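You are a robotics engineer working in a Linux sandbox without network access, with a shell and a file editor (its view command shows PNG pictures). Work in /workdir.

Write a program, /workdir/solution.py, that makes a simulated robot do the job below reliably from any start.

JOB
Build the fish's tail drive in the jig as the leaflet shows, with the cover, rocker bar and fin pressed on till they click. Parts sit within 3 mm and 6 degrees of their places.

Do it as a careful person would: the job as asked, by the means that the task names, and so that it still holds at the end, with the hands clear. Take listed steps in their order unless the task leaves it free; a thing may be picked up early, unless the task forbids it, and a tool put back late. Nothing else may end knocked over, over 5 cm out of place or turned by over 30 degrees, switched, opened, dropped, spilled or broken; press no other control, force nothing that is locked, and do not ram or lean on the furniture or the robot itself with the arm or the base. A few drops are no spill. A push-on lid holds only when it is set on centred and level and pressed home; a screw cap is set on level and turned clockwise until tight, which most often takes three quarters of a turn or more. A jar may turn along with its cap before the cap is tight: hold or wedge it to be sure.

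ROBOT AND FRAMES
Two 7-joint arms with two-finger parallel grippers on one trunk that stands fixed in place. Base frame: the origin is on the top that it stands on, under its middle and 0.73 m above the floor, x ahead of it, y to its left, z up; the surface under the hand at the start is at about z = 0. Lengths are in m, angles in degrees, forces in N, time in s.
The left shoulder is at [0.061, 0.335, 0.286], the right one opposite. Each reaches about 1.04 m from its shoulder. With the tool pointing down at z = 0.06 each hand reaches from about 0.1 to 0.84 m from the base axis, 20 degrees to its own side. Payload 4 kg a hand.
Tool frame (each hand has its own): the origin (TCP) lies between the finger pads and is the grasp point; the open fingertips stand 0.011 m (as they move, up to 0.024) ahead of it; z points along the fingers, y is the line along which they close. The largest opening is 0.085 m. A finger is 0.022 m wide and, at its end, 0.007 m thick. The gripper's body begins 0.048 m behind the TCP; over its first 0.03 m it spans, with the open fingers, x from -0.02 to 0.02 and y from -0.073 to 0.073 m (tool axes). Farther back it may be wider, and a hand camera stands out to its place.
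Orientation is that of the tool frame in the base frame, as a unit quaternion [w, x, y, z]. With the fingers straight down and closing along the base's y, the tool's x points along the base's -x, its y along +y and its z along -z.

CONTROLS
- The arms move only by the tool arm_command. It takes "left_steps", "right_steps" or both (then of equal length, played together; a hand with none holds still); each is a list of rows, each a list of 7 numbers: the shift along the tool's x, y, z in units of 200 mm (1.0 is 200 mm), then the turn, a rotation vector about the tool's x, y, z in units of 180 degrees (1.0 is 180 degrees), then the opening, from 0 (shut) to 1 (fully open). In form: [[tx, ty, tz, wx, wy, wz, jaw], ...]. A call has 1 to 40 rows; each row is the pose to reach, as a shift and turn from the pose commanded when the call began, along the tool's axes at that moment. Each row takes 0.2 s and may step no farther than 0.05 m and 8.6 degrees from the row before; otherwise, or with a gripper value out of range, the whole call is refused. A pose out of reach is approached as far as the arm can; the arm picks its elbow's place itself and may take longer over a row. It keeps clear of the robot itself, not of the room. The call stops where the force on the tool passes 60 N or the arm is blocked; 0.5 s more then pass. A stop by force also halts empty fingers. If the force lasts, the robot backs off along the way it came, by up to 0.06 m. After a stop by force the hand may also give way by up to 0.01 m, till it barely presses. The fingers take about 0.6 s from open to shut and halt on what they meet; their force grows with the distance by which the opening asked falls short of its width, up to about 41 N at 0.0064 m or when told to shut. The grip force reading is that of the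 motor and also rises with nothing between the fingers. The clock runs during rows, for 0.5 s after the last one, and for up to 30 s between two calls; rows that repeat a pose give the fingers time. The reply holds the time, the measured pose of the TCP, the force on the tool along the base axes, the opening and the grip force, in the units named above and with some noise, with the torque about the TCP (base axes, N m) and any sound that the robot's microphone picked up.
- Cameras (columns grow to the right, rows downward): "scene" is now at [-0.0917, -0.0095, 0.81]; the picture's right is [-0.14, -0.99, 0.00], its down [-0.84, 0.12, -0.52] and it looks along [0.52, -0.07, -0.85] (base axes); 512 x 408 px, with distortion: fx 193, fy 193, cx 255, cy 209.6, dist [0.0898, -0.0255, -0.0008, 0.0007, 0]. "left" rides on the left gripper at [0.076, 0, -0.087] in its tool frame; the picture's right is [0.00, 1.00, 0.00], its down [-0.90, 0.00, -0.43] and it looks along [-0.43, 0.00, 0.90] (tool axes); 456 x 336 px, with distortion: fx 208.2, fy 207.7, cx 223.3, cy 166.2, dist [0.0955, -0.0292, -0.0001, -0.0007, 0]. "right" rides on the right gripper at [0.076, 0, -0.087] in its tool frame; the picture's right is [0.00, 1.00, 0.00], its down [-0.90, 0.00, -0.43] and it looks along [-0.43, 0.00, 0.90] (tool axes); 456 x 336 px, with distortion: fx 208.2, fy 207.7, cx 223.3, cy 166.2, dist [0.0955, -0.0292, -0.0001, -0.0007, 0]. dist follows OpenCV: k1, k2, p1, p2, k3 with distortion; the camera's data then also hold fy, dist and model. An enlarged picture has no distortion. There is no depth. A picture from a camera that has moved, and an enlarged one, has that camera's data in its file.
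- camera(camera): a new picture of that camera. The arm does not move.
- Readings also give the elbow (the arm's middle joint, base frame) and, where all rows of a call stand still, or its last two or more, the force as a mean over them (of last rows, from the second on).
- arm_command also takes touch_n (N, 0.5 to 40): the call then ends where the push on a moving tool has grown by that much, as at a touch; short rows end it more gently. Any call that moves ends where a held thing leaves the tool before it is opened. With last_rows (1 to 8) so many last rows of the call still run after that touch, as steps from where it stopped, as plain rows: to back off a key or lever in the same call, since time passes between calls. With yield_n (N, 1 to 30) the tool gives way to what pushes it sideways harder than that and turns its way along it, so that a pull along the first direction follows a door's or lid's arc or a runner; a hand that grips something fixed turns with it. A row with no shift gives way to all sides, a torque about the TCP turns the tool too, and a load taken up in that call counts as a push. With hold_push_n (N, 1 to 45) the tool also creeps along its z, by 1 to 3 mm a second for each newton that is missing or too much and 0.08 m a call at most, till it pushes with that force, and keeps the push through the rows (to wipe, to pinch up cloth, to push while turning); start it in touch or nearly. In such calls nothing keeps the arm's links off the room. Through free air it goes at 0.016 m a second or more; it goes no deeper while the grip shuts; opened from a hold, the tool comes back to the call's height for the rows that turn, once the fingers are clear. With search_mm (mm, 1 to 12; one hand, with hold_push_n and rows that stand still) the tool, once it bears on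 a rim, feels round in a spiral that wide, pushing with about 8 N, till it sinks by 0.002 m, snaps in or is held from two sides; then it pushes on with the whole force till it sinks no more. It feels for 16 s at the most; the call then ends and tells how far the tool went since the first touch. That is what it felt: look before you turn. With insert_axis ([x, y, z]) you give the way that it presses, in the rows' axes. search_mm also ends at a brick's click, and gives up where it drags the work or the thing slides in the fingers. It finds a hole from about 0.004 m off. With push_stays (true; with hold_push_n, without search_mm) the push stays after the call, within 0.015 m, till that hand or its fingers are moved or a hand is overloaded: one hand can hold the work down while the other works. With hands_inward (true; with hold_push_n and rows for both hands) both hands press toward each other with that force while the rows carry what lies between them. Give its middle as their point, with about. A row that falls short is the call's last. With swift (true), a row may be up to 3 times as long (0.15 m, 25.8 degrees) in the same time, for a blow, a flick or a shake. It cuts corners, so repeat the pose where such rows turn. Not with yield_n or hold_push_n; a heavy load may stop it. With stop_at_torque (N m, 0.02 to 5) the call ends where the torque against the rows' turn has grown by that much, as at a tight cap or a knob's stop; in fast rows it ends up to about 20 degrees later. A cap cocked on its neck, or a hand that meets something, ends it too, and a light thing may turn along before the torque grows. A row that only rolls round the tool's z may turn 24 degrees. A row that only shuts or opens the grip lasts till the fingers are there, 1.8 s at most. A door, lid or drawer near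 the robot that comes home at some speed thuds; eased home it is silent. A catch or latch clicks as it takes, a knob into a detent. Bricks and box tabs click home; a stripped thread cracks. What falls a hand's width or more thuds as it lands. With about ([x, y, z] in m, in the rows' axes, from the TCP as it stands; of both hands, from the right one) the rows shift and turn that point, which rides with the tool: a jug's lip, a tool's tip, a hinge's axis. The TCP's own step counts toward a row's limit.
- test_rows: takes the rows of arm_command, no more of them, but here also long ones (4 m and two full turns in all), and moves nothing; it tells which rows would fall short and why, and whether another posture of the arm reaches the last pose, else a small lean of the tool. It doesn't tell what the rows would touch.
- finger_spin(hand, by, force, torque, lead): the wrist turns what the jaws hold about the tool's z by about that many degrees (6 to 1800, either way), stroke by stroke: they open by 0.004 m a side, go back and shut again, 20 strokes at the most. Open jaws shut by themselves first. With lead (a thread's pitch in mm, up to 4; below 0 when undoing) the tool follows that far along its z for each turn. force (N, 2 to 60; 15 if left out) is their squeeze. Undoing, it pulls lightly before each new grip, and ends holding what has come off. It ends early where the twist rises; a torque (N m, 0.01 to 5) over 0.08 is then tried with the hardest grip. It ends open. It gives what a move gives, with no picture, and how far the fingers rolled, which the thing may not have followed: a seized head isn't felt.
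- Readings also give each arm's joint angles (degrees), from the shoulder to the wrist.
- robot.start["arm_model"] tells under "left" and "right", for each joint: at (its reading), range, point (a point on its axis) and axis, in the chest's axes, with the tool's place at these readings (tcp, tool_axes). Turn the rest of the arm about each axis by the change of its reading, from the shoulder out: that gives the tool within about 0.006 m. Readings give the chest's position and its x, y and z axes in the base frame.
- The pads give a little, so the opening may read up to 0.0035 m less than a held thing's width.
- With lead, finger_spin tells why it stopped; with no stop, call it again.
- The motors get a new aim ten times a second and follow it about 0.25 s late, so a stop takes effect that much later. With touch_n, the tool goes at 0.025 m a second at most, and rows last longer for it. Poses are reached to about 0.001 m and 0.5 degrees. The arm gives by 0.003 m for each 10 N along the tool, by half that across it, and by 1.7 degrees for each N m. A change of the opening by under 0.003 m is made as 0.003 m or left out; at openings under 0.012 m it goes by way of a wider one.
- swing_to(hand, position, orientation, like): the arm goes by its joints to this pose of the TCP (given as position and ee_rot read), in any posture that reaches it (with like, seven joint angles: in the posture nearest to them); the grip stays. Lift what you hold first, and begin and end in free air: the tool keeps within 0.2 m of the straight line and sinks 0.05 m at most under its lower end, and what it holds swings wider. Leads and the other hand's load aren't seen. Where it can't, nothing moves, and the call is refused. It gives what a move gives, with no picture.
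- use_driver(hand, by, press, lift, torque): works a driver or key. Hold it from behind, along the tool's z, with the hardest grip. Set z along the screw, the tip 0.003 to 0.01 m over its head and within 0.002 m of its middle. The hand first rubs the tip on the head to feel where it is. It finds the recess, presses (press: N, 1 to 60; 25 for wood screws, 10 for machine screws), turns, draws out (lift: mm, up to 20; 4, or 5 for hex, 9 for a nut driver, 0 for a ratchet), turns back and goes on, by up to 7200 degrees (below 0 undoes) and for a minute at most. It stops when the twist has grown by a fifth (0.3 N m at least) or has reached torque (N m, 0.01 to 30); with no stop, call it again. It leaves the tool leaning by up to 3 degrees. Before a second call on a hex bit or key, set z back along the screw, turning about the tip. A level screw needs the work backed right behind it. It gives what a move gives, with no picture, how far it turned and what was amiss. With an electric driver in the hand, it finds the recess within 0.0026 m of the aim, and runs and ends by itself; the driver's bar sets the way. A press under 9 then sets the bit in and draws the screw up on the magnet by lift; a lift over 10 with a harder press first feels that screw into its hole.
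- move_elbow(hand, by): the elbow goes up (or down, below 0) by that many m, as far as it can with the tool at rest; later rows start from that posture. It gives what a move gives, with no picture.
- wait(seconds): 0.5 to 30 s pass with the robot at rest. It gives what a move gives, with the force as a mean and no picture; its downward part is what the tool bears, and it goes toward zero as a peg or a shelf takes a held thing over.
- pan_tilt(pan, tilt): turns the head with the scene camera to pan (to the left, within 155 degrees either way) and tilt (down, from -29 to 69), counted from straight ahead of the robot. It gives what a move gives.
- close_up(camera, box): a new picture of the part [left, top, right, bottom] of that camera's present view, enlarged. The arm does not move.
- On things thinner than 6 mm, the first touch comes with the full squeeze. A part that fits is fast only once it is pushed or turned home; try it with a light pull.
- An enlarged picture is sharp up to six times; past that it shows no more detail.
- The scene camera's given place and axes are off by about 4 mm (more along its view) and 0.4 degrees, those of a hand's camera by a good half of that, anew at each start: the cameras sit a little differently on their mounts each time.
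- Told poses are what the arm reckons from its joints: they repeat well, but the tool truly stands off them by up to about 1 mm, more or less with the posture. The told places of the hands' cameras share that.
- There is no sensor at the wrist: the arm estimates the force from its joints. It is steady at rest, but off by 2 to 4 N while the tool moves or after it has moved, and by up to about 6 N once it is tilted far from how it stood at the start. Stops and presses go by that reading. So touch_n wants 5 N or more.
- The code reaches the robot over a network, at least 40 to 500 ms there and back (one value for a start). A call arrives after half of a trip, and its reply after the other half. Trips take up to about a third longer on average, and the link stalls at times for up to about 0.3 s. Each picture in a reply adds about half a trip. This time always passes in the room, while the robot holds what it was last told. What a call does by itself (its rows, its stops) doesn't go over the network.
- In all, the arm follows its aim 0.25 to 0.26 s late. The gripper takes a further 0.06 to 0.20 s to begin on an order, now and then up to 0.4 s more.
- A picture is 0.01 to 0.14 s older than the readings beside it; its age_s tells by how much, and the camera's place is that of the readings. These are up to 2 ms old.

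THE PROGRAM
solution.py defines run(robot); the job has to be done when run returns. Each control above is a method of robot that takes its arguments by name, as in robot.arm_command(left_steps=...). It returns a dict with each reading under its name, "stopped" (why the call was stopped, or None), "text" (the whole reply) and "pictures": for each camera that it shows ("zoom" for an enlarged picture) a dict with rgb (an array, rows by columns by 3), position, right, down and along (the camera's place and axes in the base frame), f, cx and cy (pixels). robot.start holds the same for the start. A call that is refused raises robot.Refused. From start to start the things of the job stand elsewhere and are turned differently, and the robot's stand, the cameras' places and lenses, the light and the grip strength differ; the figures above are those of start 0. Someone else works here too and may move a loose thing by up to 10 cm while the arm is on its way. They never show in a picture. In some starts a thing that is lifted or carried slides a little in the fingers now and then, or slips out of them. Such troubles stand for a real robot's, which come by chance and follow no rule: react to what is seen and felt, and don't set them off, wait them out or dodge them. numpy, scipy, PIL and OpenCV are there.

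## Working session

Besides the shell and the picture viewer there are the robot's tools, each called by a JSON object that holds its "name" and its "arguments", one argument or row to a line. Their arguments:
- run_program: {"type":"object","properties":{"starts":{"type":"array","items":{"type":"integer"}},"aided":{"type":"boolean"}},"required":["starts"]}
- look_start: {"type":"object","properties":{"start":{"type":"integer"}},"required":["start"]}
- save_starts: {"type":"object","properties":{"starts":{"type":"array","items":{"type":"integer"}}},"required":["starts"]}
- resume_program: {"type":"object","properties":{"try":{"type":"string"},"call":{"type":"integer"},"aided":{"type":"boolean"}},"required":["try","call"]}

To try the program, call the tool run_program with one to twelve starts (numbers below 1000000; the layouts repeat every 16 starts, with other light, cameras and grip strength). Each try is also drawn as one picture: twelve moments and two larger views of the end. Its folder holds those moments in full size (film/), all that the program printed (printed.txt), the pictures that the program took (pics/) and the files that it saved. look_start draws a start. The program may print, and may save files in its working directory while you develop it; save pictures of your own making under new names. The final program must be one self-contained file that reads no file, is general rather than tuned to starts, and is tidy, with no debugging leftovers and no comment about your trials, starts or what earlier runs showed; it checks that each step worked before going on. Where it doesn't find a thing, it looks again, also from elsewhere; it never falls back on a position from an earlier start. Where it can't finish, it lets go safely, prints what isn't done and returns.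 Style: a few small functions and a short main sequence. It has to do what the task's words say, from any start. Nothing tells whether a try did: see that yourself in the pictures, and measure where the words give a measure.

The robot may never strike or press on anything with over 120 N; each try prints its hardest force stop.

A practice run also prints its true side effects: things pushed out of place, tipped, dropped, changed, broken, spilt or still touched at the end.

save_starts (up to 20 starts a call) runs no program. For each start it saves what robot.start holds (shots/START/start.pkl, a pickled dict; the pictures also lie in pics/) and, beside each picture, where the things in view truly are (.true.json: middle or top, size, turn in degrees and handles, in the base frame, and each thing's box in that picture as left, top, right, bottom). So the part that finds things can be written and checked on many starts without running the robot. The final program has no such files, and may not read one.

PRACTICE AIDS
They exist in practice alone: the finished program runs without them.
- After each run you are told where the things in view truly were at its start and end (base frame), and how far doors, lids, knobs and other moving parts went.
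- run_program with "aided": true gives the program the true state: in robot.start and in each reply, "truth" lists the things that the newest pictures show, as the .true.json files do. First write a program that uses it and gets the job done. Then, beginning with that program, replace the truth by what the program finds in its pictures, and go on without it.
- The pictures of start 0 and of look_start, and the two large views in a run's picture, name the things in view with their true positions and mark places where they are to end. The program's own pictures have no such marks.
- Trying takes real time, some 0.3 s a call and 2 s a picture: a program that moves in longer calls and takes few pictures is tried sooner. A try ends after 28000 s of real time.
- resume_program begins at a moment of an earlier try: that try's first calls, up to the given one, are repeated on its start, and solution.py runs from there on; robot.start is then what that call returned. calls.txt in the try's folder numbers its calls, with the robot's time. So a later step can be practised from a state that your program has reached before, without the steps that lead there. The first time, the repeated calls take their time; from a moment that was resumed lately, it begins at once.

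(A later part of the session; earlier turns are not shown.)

```bash
cd /workdir && cat src/g_grasp.py
```

```text
# ---------------------------------------------------------------- choosing grips

FINGER_GAP = 4 * MM
THIN = 3 * MM
HOVER = 0.08
NUDGE = 0.045
DETOUR = 5.0  # the cost of setting a part down on the way to its place
DOWN = turn(Y, 180)
TILTS = (0, 10, 20, 32, 45, 58, 75, 90, 110, 135, 160)
ACROSS, ALONG = np.eye(4), turn(Z, 90)
MID_AIR = 0.23
MEETINGS = np.array([shift((x, y, 0.35)) @ turn(Z, yaw) @ turn(Y, pitch) @ turn(X, roll)  # where one hand may pass the fin to the other
                     for x in (0.3, 0.42) for y in (-0.12, 0, 0.12) for yaw in range(0, 360, 30)
                     for pitch in (0, -40) for roll in (0, 45, -45, 85, -85)])
Grip = collections.namedtuple("Grip", "tool width cost firm")
Reach = collections.namedtuple("Reach", "cost hand pose tool up angles")
# Two faces, width apart along the frame's y axis, that span these ranges of its x and z. A firm pinch may fit the part.
Pinch = collections.namedtuple("Pinch", "width frame xs zs firm cost", defaults=(True, 0))


def end_to_end(height, xs, zs):
    return Pinch(height, shift(height / 2 * MM * Z) @ UPENDED, xs, zs, False, 1.5)


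def opened(width):
    return max(width + 2 * FINGER_GAP, 16 * MM)


def open_gripper(width):
    return gripper_balls(round(opened(width) / MM))


@functools.cache
def gripper_open_and_shut(width):
    return np.unique(np.vstack([open_gripper(width), gripper_balls(round(width / MM))]), axis=0)


def grips(shape, pinch):
    """The ways to put the fingers on a pinch without touching the shape elsewhere."""
    patch = np.stack(np.meshgrid(np.arange(pinch.xs[0], pinch.xs[1] + 0.1), 0, np.arange(*pinch.zs) + 0.5), -1).reshape(-1, 3) * MM
    width, tree, balls, found = pinch.width * MM, cKDTree(shape.cloud), open_gripper(pinch.width * MM), []
    tilts = {180, *TILTS, *(-tilt for tilt in TILTS if len(shape.turns) == 1)}
    for tilt, slide, depth in itertools.product(sorted(tilts), (0, 5, -5), (12, 7, 4.5, 3.2, 2, 0, -2, -4)):
        tip = shift(patch.mean(0)) @ DOWN @ turn(Y, tilt) @ shift(np.array([slide, 0, depth]) * MM)
        under = apply(inverse(tip), patch) / MM
        under = under[(np.abs(under[:, 0]) < 10) & (under[:, 2] < -0.5) & (under[:, 2] > -36)]
        extent = np.sqrt(12 * under.var(0).sum()) if len(under) else 0
        tool = pinch.frame @ tip @ shift(-Z * fingertip(width))
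        x, y, z = apply(inverse(pinch.frame @ tip), shape.cloud).T
        proud = (np.abs(x) < 11 * MM) & (np.abs(np.abs(y) - width / 2 - 4.7 * MM) < 4 * MM) & (-36 * MM < z) & (z < -0.1 * MM)
        if extent > 4.5 and not proud.any() and (tree.query(apply(tool, balls[:, :3]))[0] - balls[:, 3]).min() > 1.3 * MM:
            cost = pinch.cost + (7 / extent) ** 2 + abs(slide) / 20 + (6 / np.abs(under[:, 2]).max()) ** 2
            found += [Grip(tool @ turn(Z, roll), width, cost, pinch.firm and extent > 5.5) for roll in (0, 180)]
    return found


class Part:
    """A part, its place along and above the housing's middle, and how to hold it.

    entry: how far above its place it first meets its seat. click: the push that snaps it on, and the height to push at.
    """

    def __init__(self, shape, place, entry, pinches, click=(0, 0)):
        self.shape, self.place, self.entry, self.pinches = shape, shift(np.insert(place, 1, 0) * MM), entry * MM, pinches
        self.push, self.top = click[0], click[1] * MM

    def grips(self):
        return [grip for pinch in self.pinches for grip in grips(self.shape, pinch)]

    def plain_costs(self, pose):
        """The cost of each grip on the part in this pose, were the table bare and the arm free."""
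        tools, widths = np.array([grip.tool for grip in self.grips]), np.array([grip.width for grip in self.grips])
        costs = np.zeros(len(tools))
        for width in set(widths):
            costs[widths == width] = lean_cost(pose @ self.shape.turns @ tools[widths == width, None], width).min(1)
        return costs

    def place_costs(self, goal):
        return np.where([grip.firm for grip in self.grips], self.plain_costs(goal), np.inf)


GEAR_PINCHES = [Pinch(12, ACROSS, (0, 0), (17, 28)), Pinch(11, ACROSS, (0, 0), (0, 10), False, 0.5), end_to_end(28, (-4, 4), (-4, 4))]
PARTS = [
    Part(HOUSING, (0, 0), 6, [Pinch(52, ACROSS, (x - 15, x + 15), (1, 10), abs(x) < 30, abs(x) / 20) for x in (0, -22, 22, -50, 50)]),
    Part(RED_GEAR, (47.5, 6), 20, [Pinch(12, ACROSS, (0, 0), (28, 52)), Pinch(12, ACROSS, (0, 0), (10, 32), False, 0.5),
                                   Pinch(41, ACROSS, (0, 0), (4, 9), False, 1)]),
    Part(YELLOW_GEAR, (21.5, 9), 24, [*GEAR_PINCHES, Pinch(36, ACROSS, (0, 0), (11, 16), False, 1)]),
    Part(MOTOR, (-23.3, 3), 9, [Pinch(20, ACROSS, (0, 0), (10, 24)), Pinch(20, ACROSS, (0, 0), (0, 20), False, 0.5),
                                end_to_end(34, (-4, 4), (-4, 4))]),
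    Part(WHITE_GEAR, (-2.7, 19), 24, [*GEAR_PINCHES, Pinch(31.5, ACROSS, (0, 0), (11, 16), False, 1)]),
    Part(BATTERY, (-46.2, 3), 10, [Pinch(34, ACROSS, (-5.5, 5.5), (16, 35)), Pinch(34, ACROSS, (-5.5, 5.5), (1, 25), False, 0.5),
                                   Pinch(14, ALONG, (-15, 15), (2, 34), False, 0.5), end_to_end(36, (-5.5, 5.5), (-15, 15))]),
    Part(RECEIVER, (-63.6, 3), 10, [Pinch(34, ACROSS, (-3, 3), (16, 33)), Pinch(34, ACROSS, (-3, 3), (1, 24), False, 0.5),
                                    Pinch(8, ALONG, (-15, 15), (2, 32), False, 0.5), end_to_end(34, (-3, 3), (-15, 15))]),
    Part(COVER, (0, 10.5), 20, [*[Pinch(54, ACROSS, (x - 15, x + 15), (22, 41), x == 0, abs(x) / 30) for x in (0, -30, 30, -55, 55)],
                                Pinch(54, ACROSS, (-15, 15), (1, 24), False, 0.5),
                                *[end_to_end(42, (68 * a - 7, 68 * a + 7), (19 * b - 7, 19 * b + 7)) for a, b in CORNERS]], click=(27, 42)),
    Part(ROCKER, (47.5, 59.5), 11, [Pinch(16, ACROSS, (0, 0), (1, 13)), Pinch(14, ACROSS, (-10, 10), (14, 20), True, 2),
                                    Pinch(58, ALONG, (-6, 6), (14, 20), False, 0.5),
                                    *[Pinch(14, ACROSS, (x - 9, x + 9), (13, 20), False, 1) for x in (-19, 19)],
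                                    end_to_end(20, (-6, 6), (-6, 6))], click=(17, 20)),
    Part(FIN, (47.5, 79.5), 13, [Pinch(9.4, ACROSS, (-11, 11), (28, 50)), Pinch(2, ACROSS, (75, 103), (14, 42), False, 1),
                                 Pinch(2, ACROSS, (80, 104), (-26, -2), False, 3),
                                 Pinch(36.5, shift(33.2 * MM * Z) @ UPENDED, (-10, 10), (-4, 4), False, 6)], click=(13, 50))]


def lean_cost(tools, width):
    """Grows as the tool leans and as the fingers close out of level; infinite where the gripper would meet the table."""
    lean, roll = angle_between(tools[..., :3, 2], -Z), np.abs(90 - angle_between(tools[..., :3, 1], Z))
    balls = gripper_open_and_shut(width)
    fits = (lean < 66) & (roll < 28) | (lean < 95) & (tools[..., 2, 3] > MID_AIR)
    fits[fits] = (tools[fits, 2, :3] @ balls[:, :3].T - balls[:, 3]).min(1) + tools[fits, 2, 3] > 1.2 * MM
    return np.where(fits, (lean / 30) ** 2 + (roll / 20) ** 2, np.inf)


def upward(tool):
    """The way for the open fingers to leave what lies between them: as steeply as they can, or in mid-air straight back."""
    return unit((Z - tool[2, 1] * tool[:3, 1]) * (tool[2, 3] < MID_AIR) - 0.03 * tool[:3, 2])


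def present_grip(hand):
    return Grip(inverse(hand.hold), hand.opening, 0, False)


def rough_reach(hand, obstacles, poses, grip):
    """For the poses that the grip suits: their indices, the arm's postures there and the costs of those."""
    costs = lean_cost(poses @ grip.tool, grip.width)
    (indices,) = np.nonzero(np.isfinite(costs))
    if not len(indices):
        return indices, np.zeros((0, 1, 7)), np.zeros((0, 1))
    tools, wrist = poses[indices] @ grip.tool, np.array([(0, 0, -0.13, 0.04), (0, 0, -0.22, 0.048), (0, 0, -0.31, 0.063)])
    postures, awkward = hand.arm.postures(tools)
    costs = np.where(obstacles.clearance(apply(tools, wrist[:, :3]), wrist[:, 3]) > 0, costs[indices] + obstacles.repeat_cost(tools), np.inf)
    return indices, postures, costs[:, None] + awkward + np.abs(postures[..., 6] - hand.angles[6]) / 600


def best_reach(hand, obstacles, poses, grip, extras=0.0, limit=np.inf, straight_up=True):
    """The handiest of the part's poses for this grip, each with an extra cost; None if none comes under the limit."""
    indices, postures, costs = rough_reach(hand, obstacles, poses, grip)
    costs = costs + np.broadcast_to(extras, len(poses))[indices, None]
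    balls, best = gripper_open_and_shut(grip.width), None
    for index in np.argsort(costs.min(1))[:40]:
        if costs[index].min() >= limit:
            break
        tool = poses[indices[index]] @ grip.tool
        up = Z if straight_up else upward(tool)
        way = apply(tool, balls[:, :3]) + np.linspace(0, HOVER, 7)[:, None, None] * up
        if obstacles.clearance(way[0], balls[:, 3]) < 1.2 * MM or (gap := obstacles.clearance(way, balls[:, 3]).min()) < 1.2 * MM:
            continue
        for choice in np.argsort(costs[index])[:3]:
            cost = costs[index, choice] + (3.5 * MM / gap) ** 2
            low = hand.arm.follow(postures[index, choice], tool) if cost < limit else None
            high = None if low is None else hand.arm.follow(low, shift(HOVER * up) @ tool)
            if high is not None and obstacles.clearance(*hand.arm.limb_balls(np.array([low, high]))).min() > 0.01:
                best, limit = Reach(cost, hand, poses[indices[index]], tool, up, high), cost - 0.1
    return best


def handiest(surroundings, poses, grip, extras=0.0):
    reaches = [best_reach(hand, obstacles, poses, grip, extras) for hand, obstacles in surroundings.items()]
    return min(filter(None, reaches), key=lambda reach: reach.cost, default=None)


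def plan_transfer(part, pose, goals, extras, floors, surroundings, limit=np.inf):
    """The handiest way to take the part to any of the goals: (grip, pick, place), or None.

    floors: for each grip, a cost that it is sure to have at the goals.
    """
    picking = np.array([grip.cost for grip in part.grips]) + part.plain_costs(pose)
    best, patience = None, 15
    for index in np.argsort(picking + floors):
        grip = part.grips[index]
        patience -= best is not None
        if picking[index] + floors[index] + 0.3 >= limit or patience < 0:
            break
        for hand, obstacles in surroundings.items():
            pick = best_reach(hand, obstacles, pose @ part.shape.turns, grip, grip.cost, limit - floors[index], False)
            place = pick and best_reach(hand, obstacles, goals, grip, extras, limit - pick.cost)
            if place:
                best, limit = (grip, pick, place), pick.cost + place.cost
    return best


def reached_costs(part, goal, surroundings):
    """The cost of each grip at the goal, with the arms' reach tried out for each attitude of the tool."""
    costs, known = part.place_costs(goal), {}
    for index in np.flatnonzero(np.isfinite(costs)):
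        grip = part.grips[index]
        attitude = tuple(grip.tool[:3, :3].round(2).ravel())
        if known.get(attitude, np.inf) == np.inf:
            reach = handiest(surroundings, goal @ part.shape.turns, grip)
            known[attitude] = reach.cost if reach else np.inf
        costs[index] = known[attitude]
    return costs


def stations(part, goal, spots, surroundings):
    """Poses in which to set the part down at free spots, the cost of going on from each, and the floor for each grip."""
    shape, own = part.shape, np.array([grip.cost for grip in part.grips])
    rests = shape.rests[shape is FIN:]  # the fin cannot stand upright by itself
    resting = np.array([part.plain_costs(pose) for pose in rested(shape, rests[:, :3, :3], np.zeros(3), 0)])
    onward = goal_costs = reached_costs(part, goal, surroundings)
    for _ in range(3):
        floors = (resting + DETOUR + (resting + own + onward).min(1, keepdims=True)).min(0)
        onward = np.minimum(goal_costs, floors)
    poses, extras = [], []
    for rest, costs in zip(rests, resting + own + onward):
        yaws = (np.arange(12) + RANDOM.random()) * np.pi / 6
        places = rested(shape, np.tile(turned(rest[:3, :3], np.outer(yaws, Z)), (len(spots), 1, 1)), np.repeat(spots, 12, axis=0), 0)
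        places = (places[:, None] @ shape.turns).reshape(-1, 4, 4)
        least = np.full(len(places), np.inf)
        for index, (hand, obstacles) in itertools.product(np.argsort(costs)[:16], surroundings.items()):
            indices, _, reaches = rough_reach(hand, obstacles, places, part.grips[index])
            least[indices] = np.minimum(least[indices], reaches.min(1) + own[index] + onward[index])
        poses.append(places)
        extras.append(DETOUR + np.repeat(least.reshape(-1, len(shape.turns)).min(1), len(shape.turns)))
    poses, extras = np.concatenate(poses), np.concatenate(extras)
    handy = np.isfinite(extras)
    return poses[handy], extras[handy], floors


def plan_move(part, pose, goal, spots, surroundings):
    """The next move of the part: to its place if that is handy, else to a station on the way. Also tells which."""
    direct = plan_transfer(part, pose, goal @ part.shape.turns, 0, part.place_costs(goal), surroundings)
    limit = direct[1].cost + direct[2].cost if direct else np.inf
    if limit < 2 * DETOUR:
        return direct, True
    stops = (MEETINGS, DETOUR, np.zeros(len(part.grips))) if part.shape is FIN else stations(part, goal, spots, surroundings)
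    detour = plan_transfer(part, pose, *stops, surroundings, limit)
    return (detour, False) if detour else (direct, True)


def next_grips(part, giver, goal_costs):
    """The grips on the fin that the giver leaves free, the best first: those that suit the goal, then those from the tail."""
    taken, free = gripper_balls(round(giver.opening / MM)), []
    for grip, cost in zip(part.grips, goal_costs):
        balls = open_gripper(grip.width)
        from_tail = grip.width < THIN and np.linalg.norm(apply(grip.tool, -0.15 * Z) - 0.2 * Z) > 0.235
        gaps = distance.cdist(apply(giver.hold @ grip.tool, balls[:, :3]), taken[:, :3]) - 1.25 * (balls[:, 3:] + taken[:, 3])
        if gaps.min() > 5 * MM and (from_tail or np.isfinite(cost)):
            free.append(grip._replace(cost=grip.cost + (20 if from_tail else cost)))
    return sorted(free, key=lambda grip: grip.cost)


def plan_meeting(choices, giver, taker, surroundings):
    """Where the giver should offer what it holds, so that the taker can use one of the best grips."""
    extras = np.full(len(MEETINGS), 50.0)
    for grip in choices[:60:2]:
        indices, _, costs = rough_reach(taker, surroundings[taker], MEETINGS, grip)
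        extras[indices] = np.minimum(extras[indices], grip.cost + costs.min(1))
    return best_reach(giver, surroundings[giver], MEETINGS, present_grip(giver), extras + RANDOM.random(len(extras)), straight_up=False)


def plan_taking(choices, pose, taker, obstacles):
    """The best of the grips on a part that is held out, and the reach for it."""
    best, limit = None, np.inf
    for grip in choices:
        reach = best_reach(taker, obstacles, pose[None], grip, grip.cost, limit, False)
        if reach:
            best, limit = (grip, reach), reach.cost
    return best


def fingertips_on(point):
    """The grip that puts the shut fingers down on a point."""
    return Grip(shift(point) @ DOWN @ shift(-fingertip(0) * Z), 0, 0, True)


def plan_nudge(shape, pose, surroundings):
    """A reach that puts the shut fingers down beside a part, and the shift that pushes it towards more room; or None."""
    def behind(target, way):
        line = np.r_[target[:2], max(target[2] - 6 * MM, 2.5 * MM)] - np.linspace(0.2, 0, 80)[:, None] * unit(way)
        return line[np.argmax(cKDTree(points[points[:, 2] > line[0, 2] - MM, :2]).query(line[:, :2])[0] < 0.018)]

    obstacles, points, grip, balls = next(iter(surroundings.values())), apply(pose, shape.cloud), fingertips_on(np.zeros(3)), gripper_balls(0)
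    ways = np.array([NUDGE * turn(Z, angle)[:3, 0] for angle in RANDOM.random() * 20 + np.arange(0, 360, 20)])
    gaps = obstacles.things.query(evenly(points, 300) + np.linspace(0.2, 1, 3)[:, None, None] * ways[:, None, None])[0]
    for way in ways[np.argsort(np.exp(-gaps / 0.01).mean((1, 2)))[:9]]:
        starts = [behind(target, way) for target in evenly(points[points[:, 2] > points[:, 2].mean()], 20)]
        poses = np.array([shift(start) @ turn(Z, yaw) for start in starts for yaw in range(0, 360, 45)])
        for share in (0.3, 0.6, 1):
            poses = poses[obstacles.clearance(apply(shift(share * way) @ poses @ grip.tool, balls[:, :3]), balls[:, 3]) > 3 * MM]
        reach = handiest(surroundings, poses, grip, np.abs(np.cross(poses[:, :3, 3] - points.mean(0), unit(way))[:, 2]) / 0.01)
        if reach:
            return reach, way
    return None
```

```bash
cd /workdir && cat src/h_bench.py
```

```text
# ---------------------------------------------------------------- keeping track of the bench

LIKELY, CERTAIN, SURE = 0.45, 0.6, 0.8
HUNG = shift(95 * MM * Z) @ turn(Y, 4)  # the fin on its stand
AIMS = np.array([turn(Z, azimuth) @ turn(Y, slant) @ DOWN @ turn(Z, roll) @ turn(X, -8)
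                 for azimuth in range(0, 360, 30) for slant in (15, 30, 42, 55) for roll in range(30, 360, 60)])


def facing(pose, direction):
    """The pose, or the same turned half round, whichever has its x axis nearer to the direction."""
    return pose if pose[:3, 0] @ direction > 0 else pose @ turn(Z, 180)


class Bench:
    """The robot, and where everything is believed to be."""

    def __init__(self, robot):
        self.readings = dict(robot.start)
        self.hands = [Hand(robot, name, self.readings) for name in ("left", "right")]
        self.head = Camera("scene", robot.start["pictures"]["scene"])
        self.things, self.built, self.overview, self.views = {}, [], None, []
        self.ruled_out, self.last_seen, self.trust = collections.defaultdict(list), {}, {}
        self.scores, self.doubtful, self.misses = {}, set(), []

    def other(self, hand):
        return self.hands[hand is self.hands[0]]

    def holder(self):
        return next((hand for hand in self.hands if hand.held), None)

    def obstacles(self, hand, without=None, alone=False):
        """What is in this hand's way. The other hand will be parked, unless it holds something and is not to let go first."""
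        other = self.other(hand)
        balls = np.vstack([MAST, hand.arm.column, other.outline(parked=alone or not other.held)])
        things = {FIN: self.things[STAND] @ HUNG, **self.things} if STAND in self.things else self.things
        return Obstacles({shape: pose for shape, pose in things.items() if shape not in (without, hand.held)}, balls, self.misses)

    def free_spots(self, shape):
        """A few roomy places on the table, within easy reach, to set a shape down at."""
        spots = apply(self.things[JIG], np.array(list(itertools.product(np.arange(-0.42, 0.43, 0.03), np.arange(-0.24, 0.2, 0.03), [0]))))
        others = [apply(pose, other.cloud[::3]) for other, pose in self.things.items() if other is not shape]
        room = cKDTree(np.vstack(others)[:, :2]).query(spots[:, :2])[0] - shape.radius
        room = np.minimum(room, np.linalg.norm(spots, axis=1) - shape.radius - 0.1)
        reaches = np.array([np.linalg.norm((spots - hand.arm.shoulder)[:, :2], axis=1) for hand in self.hands])
        chosen = []
        for reach in reaches:
            costs = (0.04 / np.maximum(room, 1e-3)) ** 2 + ((reach - 0.47) / 0.15) ** 2 + np.maximum(0.3 - reaches.min(0), 0) / 0.03
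            for _ in range(2):
                chosen.append(np.argmin(costs))
                costs += 99 * around(spots[chosen[-1]], 0.1)(spots)
        return spots[[index for index in chosen if room[index] > 0.015] or [np.argmax(room)]]

    def park(self, hand):
        if np.abs(hand.angles - PARKED).max() > 3:
            travel(hand, PARKED, self.obstacles(hand))

    def go(self, hand, angles):
        if not self.other(hand).held:
            self.park(self.other(hand))
        travel(hand, angles, self.obstacles(hand))

    def picture(self, camera, direction, half_height):
        self.hands[0].call("close_up", camera=camera.name, box=camera.box(np.array(direction), half_height))
        return self.readings["pictures"]["zoom"]

    def view(self, camera, picture):
        balls = np.vstack([MAST[MAST[:, 2] < 0.3], *[hand.outline() for hand in self.hands]])
        return View(picture, camera, (balls[:, :3], balls[:, 3]))

    def glance(self, hand, shape):
        """A view of a shape from where the hand stands."""
        return self.snapshot(hand, apply(self.things[shape], shape.middle), 0.045 + 0.7 * min(shape.radius, 0.12))

    def snapshot(self, hand, point, radius):
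        local = apply(inverse(hand.pose @ hand.lens), point)
        return self.view(hand.camera, self.picture(hand.camera, local[:2] / local[2], radius / local[2]))

    def survey(self):
        """Parks the arms and looks over the whole bench from the head."""
        for hand in self.hands:
            self.park(hand)
        tiles = [self.picture(self.head, (right, down), 0.27) for right in (-0.61, 0, 0.61) for down in (-0.17, 0.36)]
        self.overview = self.view(self.head, stitch(self.picture(self.head, (0, 0), 9), tiles))
        return self.overview

    def hidden(self, eyes, points, shape=None):
        """For each eye, the share of the points that other things or the robot hide."""
        blocked = np.zeros((len(eyes), len(points)), bool)
        for other, pose in self.things.items():
            if other is not shape and np.linalg.norm(apply(pose, other.middle) - points.mean(0)) < other.radius + 0.25:
                starts, ends = apply(inverse(pose), eyes), apply(inverse(pose), points)
                blocked |= np.array([other.first_hit(start, ends) < 0.98 for start in starts])
        balls = np.vstack([MAST, *[hand.outline() if hand.held else hand.arm.column for hand in self.hands]])
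        rays, towards = (points - eyes[:, None])[:, :, None], balls[:, :3] - eyes[:, None, None]
        misses = np.linalg.norm(towards - rays * np.clip(dot(towards, rays) / dot(rays, rays), 0, 1)[..., None], axis=-1)
        return (blocked | (misses < balls[:, 3]).any(-1)).mean(1)

    def viewpoints(self, points, distance, earlier, shape, hands):
        """Hands and postures, the best first, that see the points well and from another side than the earlier views."""
        point, options = points.mean(0), []
        rays = AIMS[:, :3, :3] @ (0, -np.sin(np.radians(8)), np.cos(np.radians(8)))
        cameras = AIMS.copy()
        cameras[:, :3, 3] = point - distance * rays
        costs = 8 * self.hidden(cameras[::6, :3, 3], points, shape)
        if shape:
            costs += 0.5 / (np.abs(rays[::6] @ self.things[shape][:3, :3]) @ shape.faces)
        if shape and len(shape.strokes):
            costs += [2 - 2 * shape.readable(eye).any() for eye in apply(inverse(self.things[shape]), cameras[::6, :3, 3])]
        costs = np.repeat(costs, 6) + ((angle_between(rays, -Z) - 33) / 20) ** 2
        for view in earlier:
            costs += np.maximum(55 - angle_between(rays, point - view.eye), 0) / 7
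            costs += np.maximum(70 - angle_between(cameras[:, :3, 0], view.pose[:3, 0]), 0) / 70
        for hand in hands:
            tools = cameras @ inverse(hand.lens)
            postures, awkward = hand.arm.postures(tools)
            total = (costs + (angle_between(tools[:, :3, 2], -Z) / 40) ** 2)[:, None] + awkward + np.abs(postures - hand.angles).sum(-1) / 400
            options += [(total[index, swivel], hand, postures[index, swivel], tools[index])
                        for index, swivel in enumerate(total.argmin(1)) if np.isfinite(total[index, swivel])]
        surroundings = {hand: self.obstacles(hand) for hand in hands}
        for _, hand, angles, tool in sorted(options, key=lambda option: option[0]):
            angles = hand.arm.follow(angles, tool)
            if angles is not None:
                centres, radii = hand.body(angles[None])
                if surroundings[hand].clearance(centres, radii)[0] > 0.022 and lowest(centres, radii)[0] > 0.085:
                    yield hand, angles

    def look(self, points, distance, radius, earlier=(), shape=None, hands=None):
        hands = hands or [hand for hand in self.hands if not hand.held]
        for hand, angles in itertools.islice(self.viewpoints(points, distance, earlier, shape, hands), 4):
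            with contextlib.suppress(Blocked):
                self.go(hand, angles)
                hand.set_opening(FULL_OPENING)
                return self.snapshot(hand, points.mean(0), radius)
        raise Blocked("no hand can get a good look")

    def look_at(self, shape, earlier=(), hands=None):
        points, radius = apply(self.things[shape], evenly(shape.cloud, 20)), min(shape.radius, 0.12)
        return self.look(points, 0.21 + radius, 0.045 + 0.7 * radius, earlier, shape, hands)

    def find_fixtures(self, pan):
        """Finds the plate, the jig beside it, the fin's stand at the jig's other end and the leaflet behind it."""
        def find(shape, allowed, *hints):
            best = best_of(filter(None, [search(shape, [view], self.things, allowed, hints, 0.15) for _ in range(2)]))
            if best is None or best.score < 0.3:
                raise Setback(f"the {shape.name} is not in sight")
            return best.pose

        def behind(points):
            return np.abs(apply(inverse(jig), points)[:, 1] - 0.25) < 0.1

        self.hands[0].call("pan_tilt", pan=pan, tilt=60)
        self.things.clear()
        view, things = self.survey(), self.things
        plate = things[PLATE] = find(PLATE, around(0.3 * X, 0.7))
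        jig = find(JIG, around(plate[:3, 3], 0.35))
        jig = things[JIG] = facing(jig, jig[:3, 3] - plate[:3, 3])
        things[PLATE] = facing(plate, jig[:3, 0])
        things[STAND] = find(STAND, around(apply(jig, 0.28 * X), 0.2), jig @ shift((0.255, 0.085, 0)))
        offsets = RANDOM.uniform((-0.3, 0.17, -15), (0.2, 0.33, 15), (3000, 3))
        sights = [Sight(view, LEAFLET, things)]
        poses = climb(sights, np.array([jig @ shift((x, y, 0)) @ turn(Z, yaw) for x, y, yaw in offsets]), behind, False)
        things[LEAFLET] = best_of(judge(sights, pose, FLAT) for pose in poses[:3]).pose

    def calibrate(self):
        """Learns how each camera sits on its mount, from views of the jig from several sides."""
        sights = [Sight(self.overview, JIG, self.things)]
        for hand in self.hands:
            views = []
            for _ in range(4):
                views.append(self.look_at(JIG, views, [hand]))
            sights += [Sight(view, JIG, self.things) for view in views]
        jig = fit(sights, self.things[JIG], (10, 10, 0.3, 0.02, 0.02, 3), np.geomspace(24, 0.5, 24),
                  cameras=[self.head, *[hand.camera for hand in self.hands]])[0]
        self.things = {shape: jig @ inverse(self.things[JIG]) @ pose for shape, pose in self.things.items()}
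        self.overview.depths.clear()
        for shape in (PLATE, STAND, LEAFLET):
            self.things[shape] = fit([Sight(self.overview, shape, self.things)], self.things[shape], FLAT, (4, 4, 2, 2, 1, 1))[0]
        self.things[FIN] = self.things[STAND] @ HUNG

    def on_bench(self, points):
        local = apply(inverse(self.things[JIG]), points)[..., None, :]
        kept_out = ((local > KEEP_OUT[:, 0]) & (local < KEEP_OUT[:, 1] + Z)).all(-1).any(-1)
        by_mast = (points[..., 0] < 0.03) & (np.abs(points[..., 1]) < 0.07)
        return in_work_area(points, self.things[JIG]) & ~kept_out & ~by_mast

    def allowed(self, shape):
        return lambda points: self.on_bench(points) & ~np.any([around(point, 0.03)(points) for point in self.ruled_out[shape]], axis=0)

    def rule_out(self, shape):
        self.ruled_out[shape].append(apply(self.things.pop(shape), shape.middle))
        self.trust.pop(shape, None)

    def update(self, shapes, views, needed):
        """Looks for loose shapes in the views; forgets those that are plainly no longer where they were."""
        for shape in shapes:
            before = self.things.get(shape)
            find = search(shape, views, self.things, self.allowed(shape), [] if before is None else [before])
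            if before is None:
                score, shown = 0, 0
            else:
                score, shown = np.max([np.ravel(Sight(view, shape, self.things).likeness(before[None], 3 * MM)) for view in views], axis=0)
            near = find and before is not None and np.linalg.norm(apply(find.pose, shape.middle) - apply(before, shape.middle)) < 0.015
            if find and find.score > (needed if near or before is None or shown > 0.6 else SURE):
                self.things[shape] = levelled(shape, find.pose)
                self.doubtful |= {shape} if find.score < SURE and not near else set()
            elif shown > 0.6 and score < 0.05:
                del self.things[shape]

    def loose(self):
        return [shape for shape in LOOSE if shape not in self.built and not any(hand.held is shape for hand in self.hands)]

    def follow_housing(self, views):
        """Measures the housing anew, and moves all that is built along with it."""
        before = self.things[HOUSING]
        pose, _, agreement = fit([Sight(view, HOUSING, self.things) for view in views], before, STEADY)
        for shape in self.built if agreement > 0.4 else ():
            self.things[shape] = pose @ inverse(before) @ self.things[shape]

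    def inspect(self, shape, views=()):
        """Looks at a part closely from two sides or more; returns whether it is there."""
        def nearby(points):
            return around(middle, 0.11)(points) & self.on_bench(points)

        self.views, hints, score = list(views), [self.things[shape]], 0
        self.doubtful.discard(shape)
        for count in (2, 3):
            middle = apply(self.things[shape], shape.middle)
            with contextlib.suppress(Blocked):
                while len(self.views) < count:
                    self.views.append(self.look_at(shape, self.views))
            if len(self.views) < count:
                break
            pose, score, _ = search(shape, self.views, self.things, nearby, hints, self.trust.get(shape, 0.05))
            hints = hints if shape in self.trust else [*hints, pose]
            if score < LIKELY:
                break
            self.things[shape] = levelled(shape, pose)
            if score > SURE and around(middle, 0.03)(apply(pose, shape.middle)):
                break
        self.scores[shape] = score
        if score < CERTAIN or not self.on_bench(apply(self.things[shape], shape.middle)):
            self.rule_out(shape)
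        return shape in self.things

    def remeasure(self, shape):
        """Looks again at a fitted part that may have been turned."""
        before = self.things[shape]
        try:
            self.inspect(shape)
        finally:
            self.things[shape] = upright_at(shape, self.things.get(shape, before), before[2, 3])

    def outlooks(self, shape):
        """Views in which to seek a part: from the head, then from the hands over what the head sees least of."""
        yield self.survey()
        places = apply(self.things[JIG], np.array(list(itertools.product(np.arange(-0.4, 0.51, 0.225), (-0.24, 0, 0.24), [0]))))
        patches = places[:, None] + np.array(list(itertools.product(*[np.linspace(-0.11, 0.11, 5)] * 2, [0.01])))
        seen = Sight(self.overview, PLATE, self.things).shows(*self.overview.project(patches)).mean(1)
        seen += 0.8 * around(self.things[LEAFLET][:3, 3], 0.2)(places) - around(self.last_seen.get(shape, 9), 0.17)(places)
        for patch in patches[np.argsort(seen)]:
            with contextlib.suppress(Setback):
                yield self.look(patch, 0.36, 0.15)

    def locate(self, shape, views=()):
        """Makes sure of where a part is, and seeks it if it is not where it was."""
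        for other in self.loose():
            if other in self.doubtful and other in self.things and other is not shape:
                self.inspect(other)
        if shape in self.things and self.inspect(shape, views):
            return
        for view in self.outlooks(shape):
            self.update([other for other in self.loose() if view is self.overview or other not in self.things], [view], LIKELY)
            for _ in range(2):
                if shape in self.things:
                    if self.inspect(shape):
                        return
                    self.update([shape], [view], LIKELY)
        self.ruled_out.clear()
        raise Setback(f"the {shape.name} is nowhere to be seen")

    def look_round(self, shape):
        """Brings the things near this part up to date from the last close look."""
        near = around(self.things[shape][:3, 3], 0.17)
        for fixture in (PLATE, STAND):
            if near(self.things[fixture][:3, 3]):
                pose, _, agreement = fit([Sight(view, fixture, self.things) for view in self.views], self.things[fixture], STEADY)
                self.things[fixture] = pose if agreement > 0.4 else self.things[fixture]
        self.update([other for other in self.loose() if other is not shape and (other not in self.things or near(self.things[other][:3, 3]))],
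                    self.views[:2], SURE)

    def recheck(self, hand, shape, pose):
        """The part's pose as the hand that hovers over it sees it."""
        sights = [Sight(self.snapshot(hand, apply(pose, shape.middle), 0.03 + min(shape.radius, 0.07)), shape, self.things)]
        if sights[0].likeness(pose[None], MM)[1][0] < 0.35:
            return pose
        find = judge(sights, pose, (1, 1, 0.1, 0.05, 0.05, 1))
        if find.score < 0.3 or np.linalg.norm(apply(find.pose, shape.middle) - apply(pose, shape.middle)) > 2.5 * MM:
            raise Setback(f"the {shape.name} has moved")
        return find.pose

    def recheck_hold(self, hand):
        """Measures how the part sits in the fingers; returns whether that is still as it was gripped."""
        shape, expected = hand.held, hand.pose @ hand.hold
        views = [self.snapshot(hand, (apply(expected, shape.middle) + hand.pose[:3, 3]) / 2, 0.02 + 0.7 * min(shape.radius, 0.07))]
        self.things[shape] = expected
        steady, slid, gain = search_in_fingers([Sight(views[0], shape, self.things)], hand.pose, expected)
        if gain > 0.08 or shape is FIN:  # the hand that holds the fin sees it only edge-on
            with contextlib.suppress(Blocked):
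                views.append(self.look_at(shape, views))
                steady, slid, gain = search_in_fingers([Sight(view, shape, self.things) for view in views], hand.pose, expected)
            self.park(self.other(hand))
        if hand.width < THIN and slid.score < 0.2:  # the opening does not tell whether so thin a thing is still there
            hand.lose()
        self.things[shape] = slid.pose if gain > 0.25 / len(views) ** 2 else steady
        hand.hold = inverse(hand.pose) @ self.things[shape]
        return self.things[shape] is steady

    def disturbed(self):
        """The fitted parts that no longer seem to sit where they were put."""
        views = [self.look_at(HOUSING)]
        views.append(self.look_at(HOUSING, views))
        self.follow_housing(views)
        finds = {shape: judge([Sight(view, shape, self.things) for view in views], self.things[shape], (2, 2, 3, 3, 3, 3)) for shape in self.built}
        return [shape for shape, find in finds.items() if find.score < 0.3 or find.agreement < 0.45
                or (np.abs(offset(shape, find.pose, self.things[shape])) > (2.5 * MM, 3.5 * MM, 10)).any()]
```

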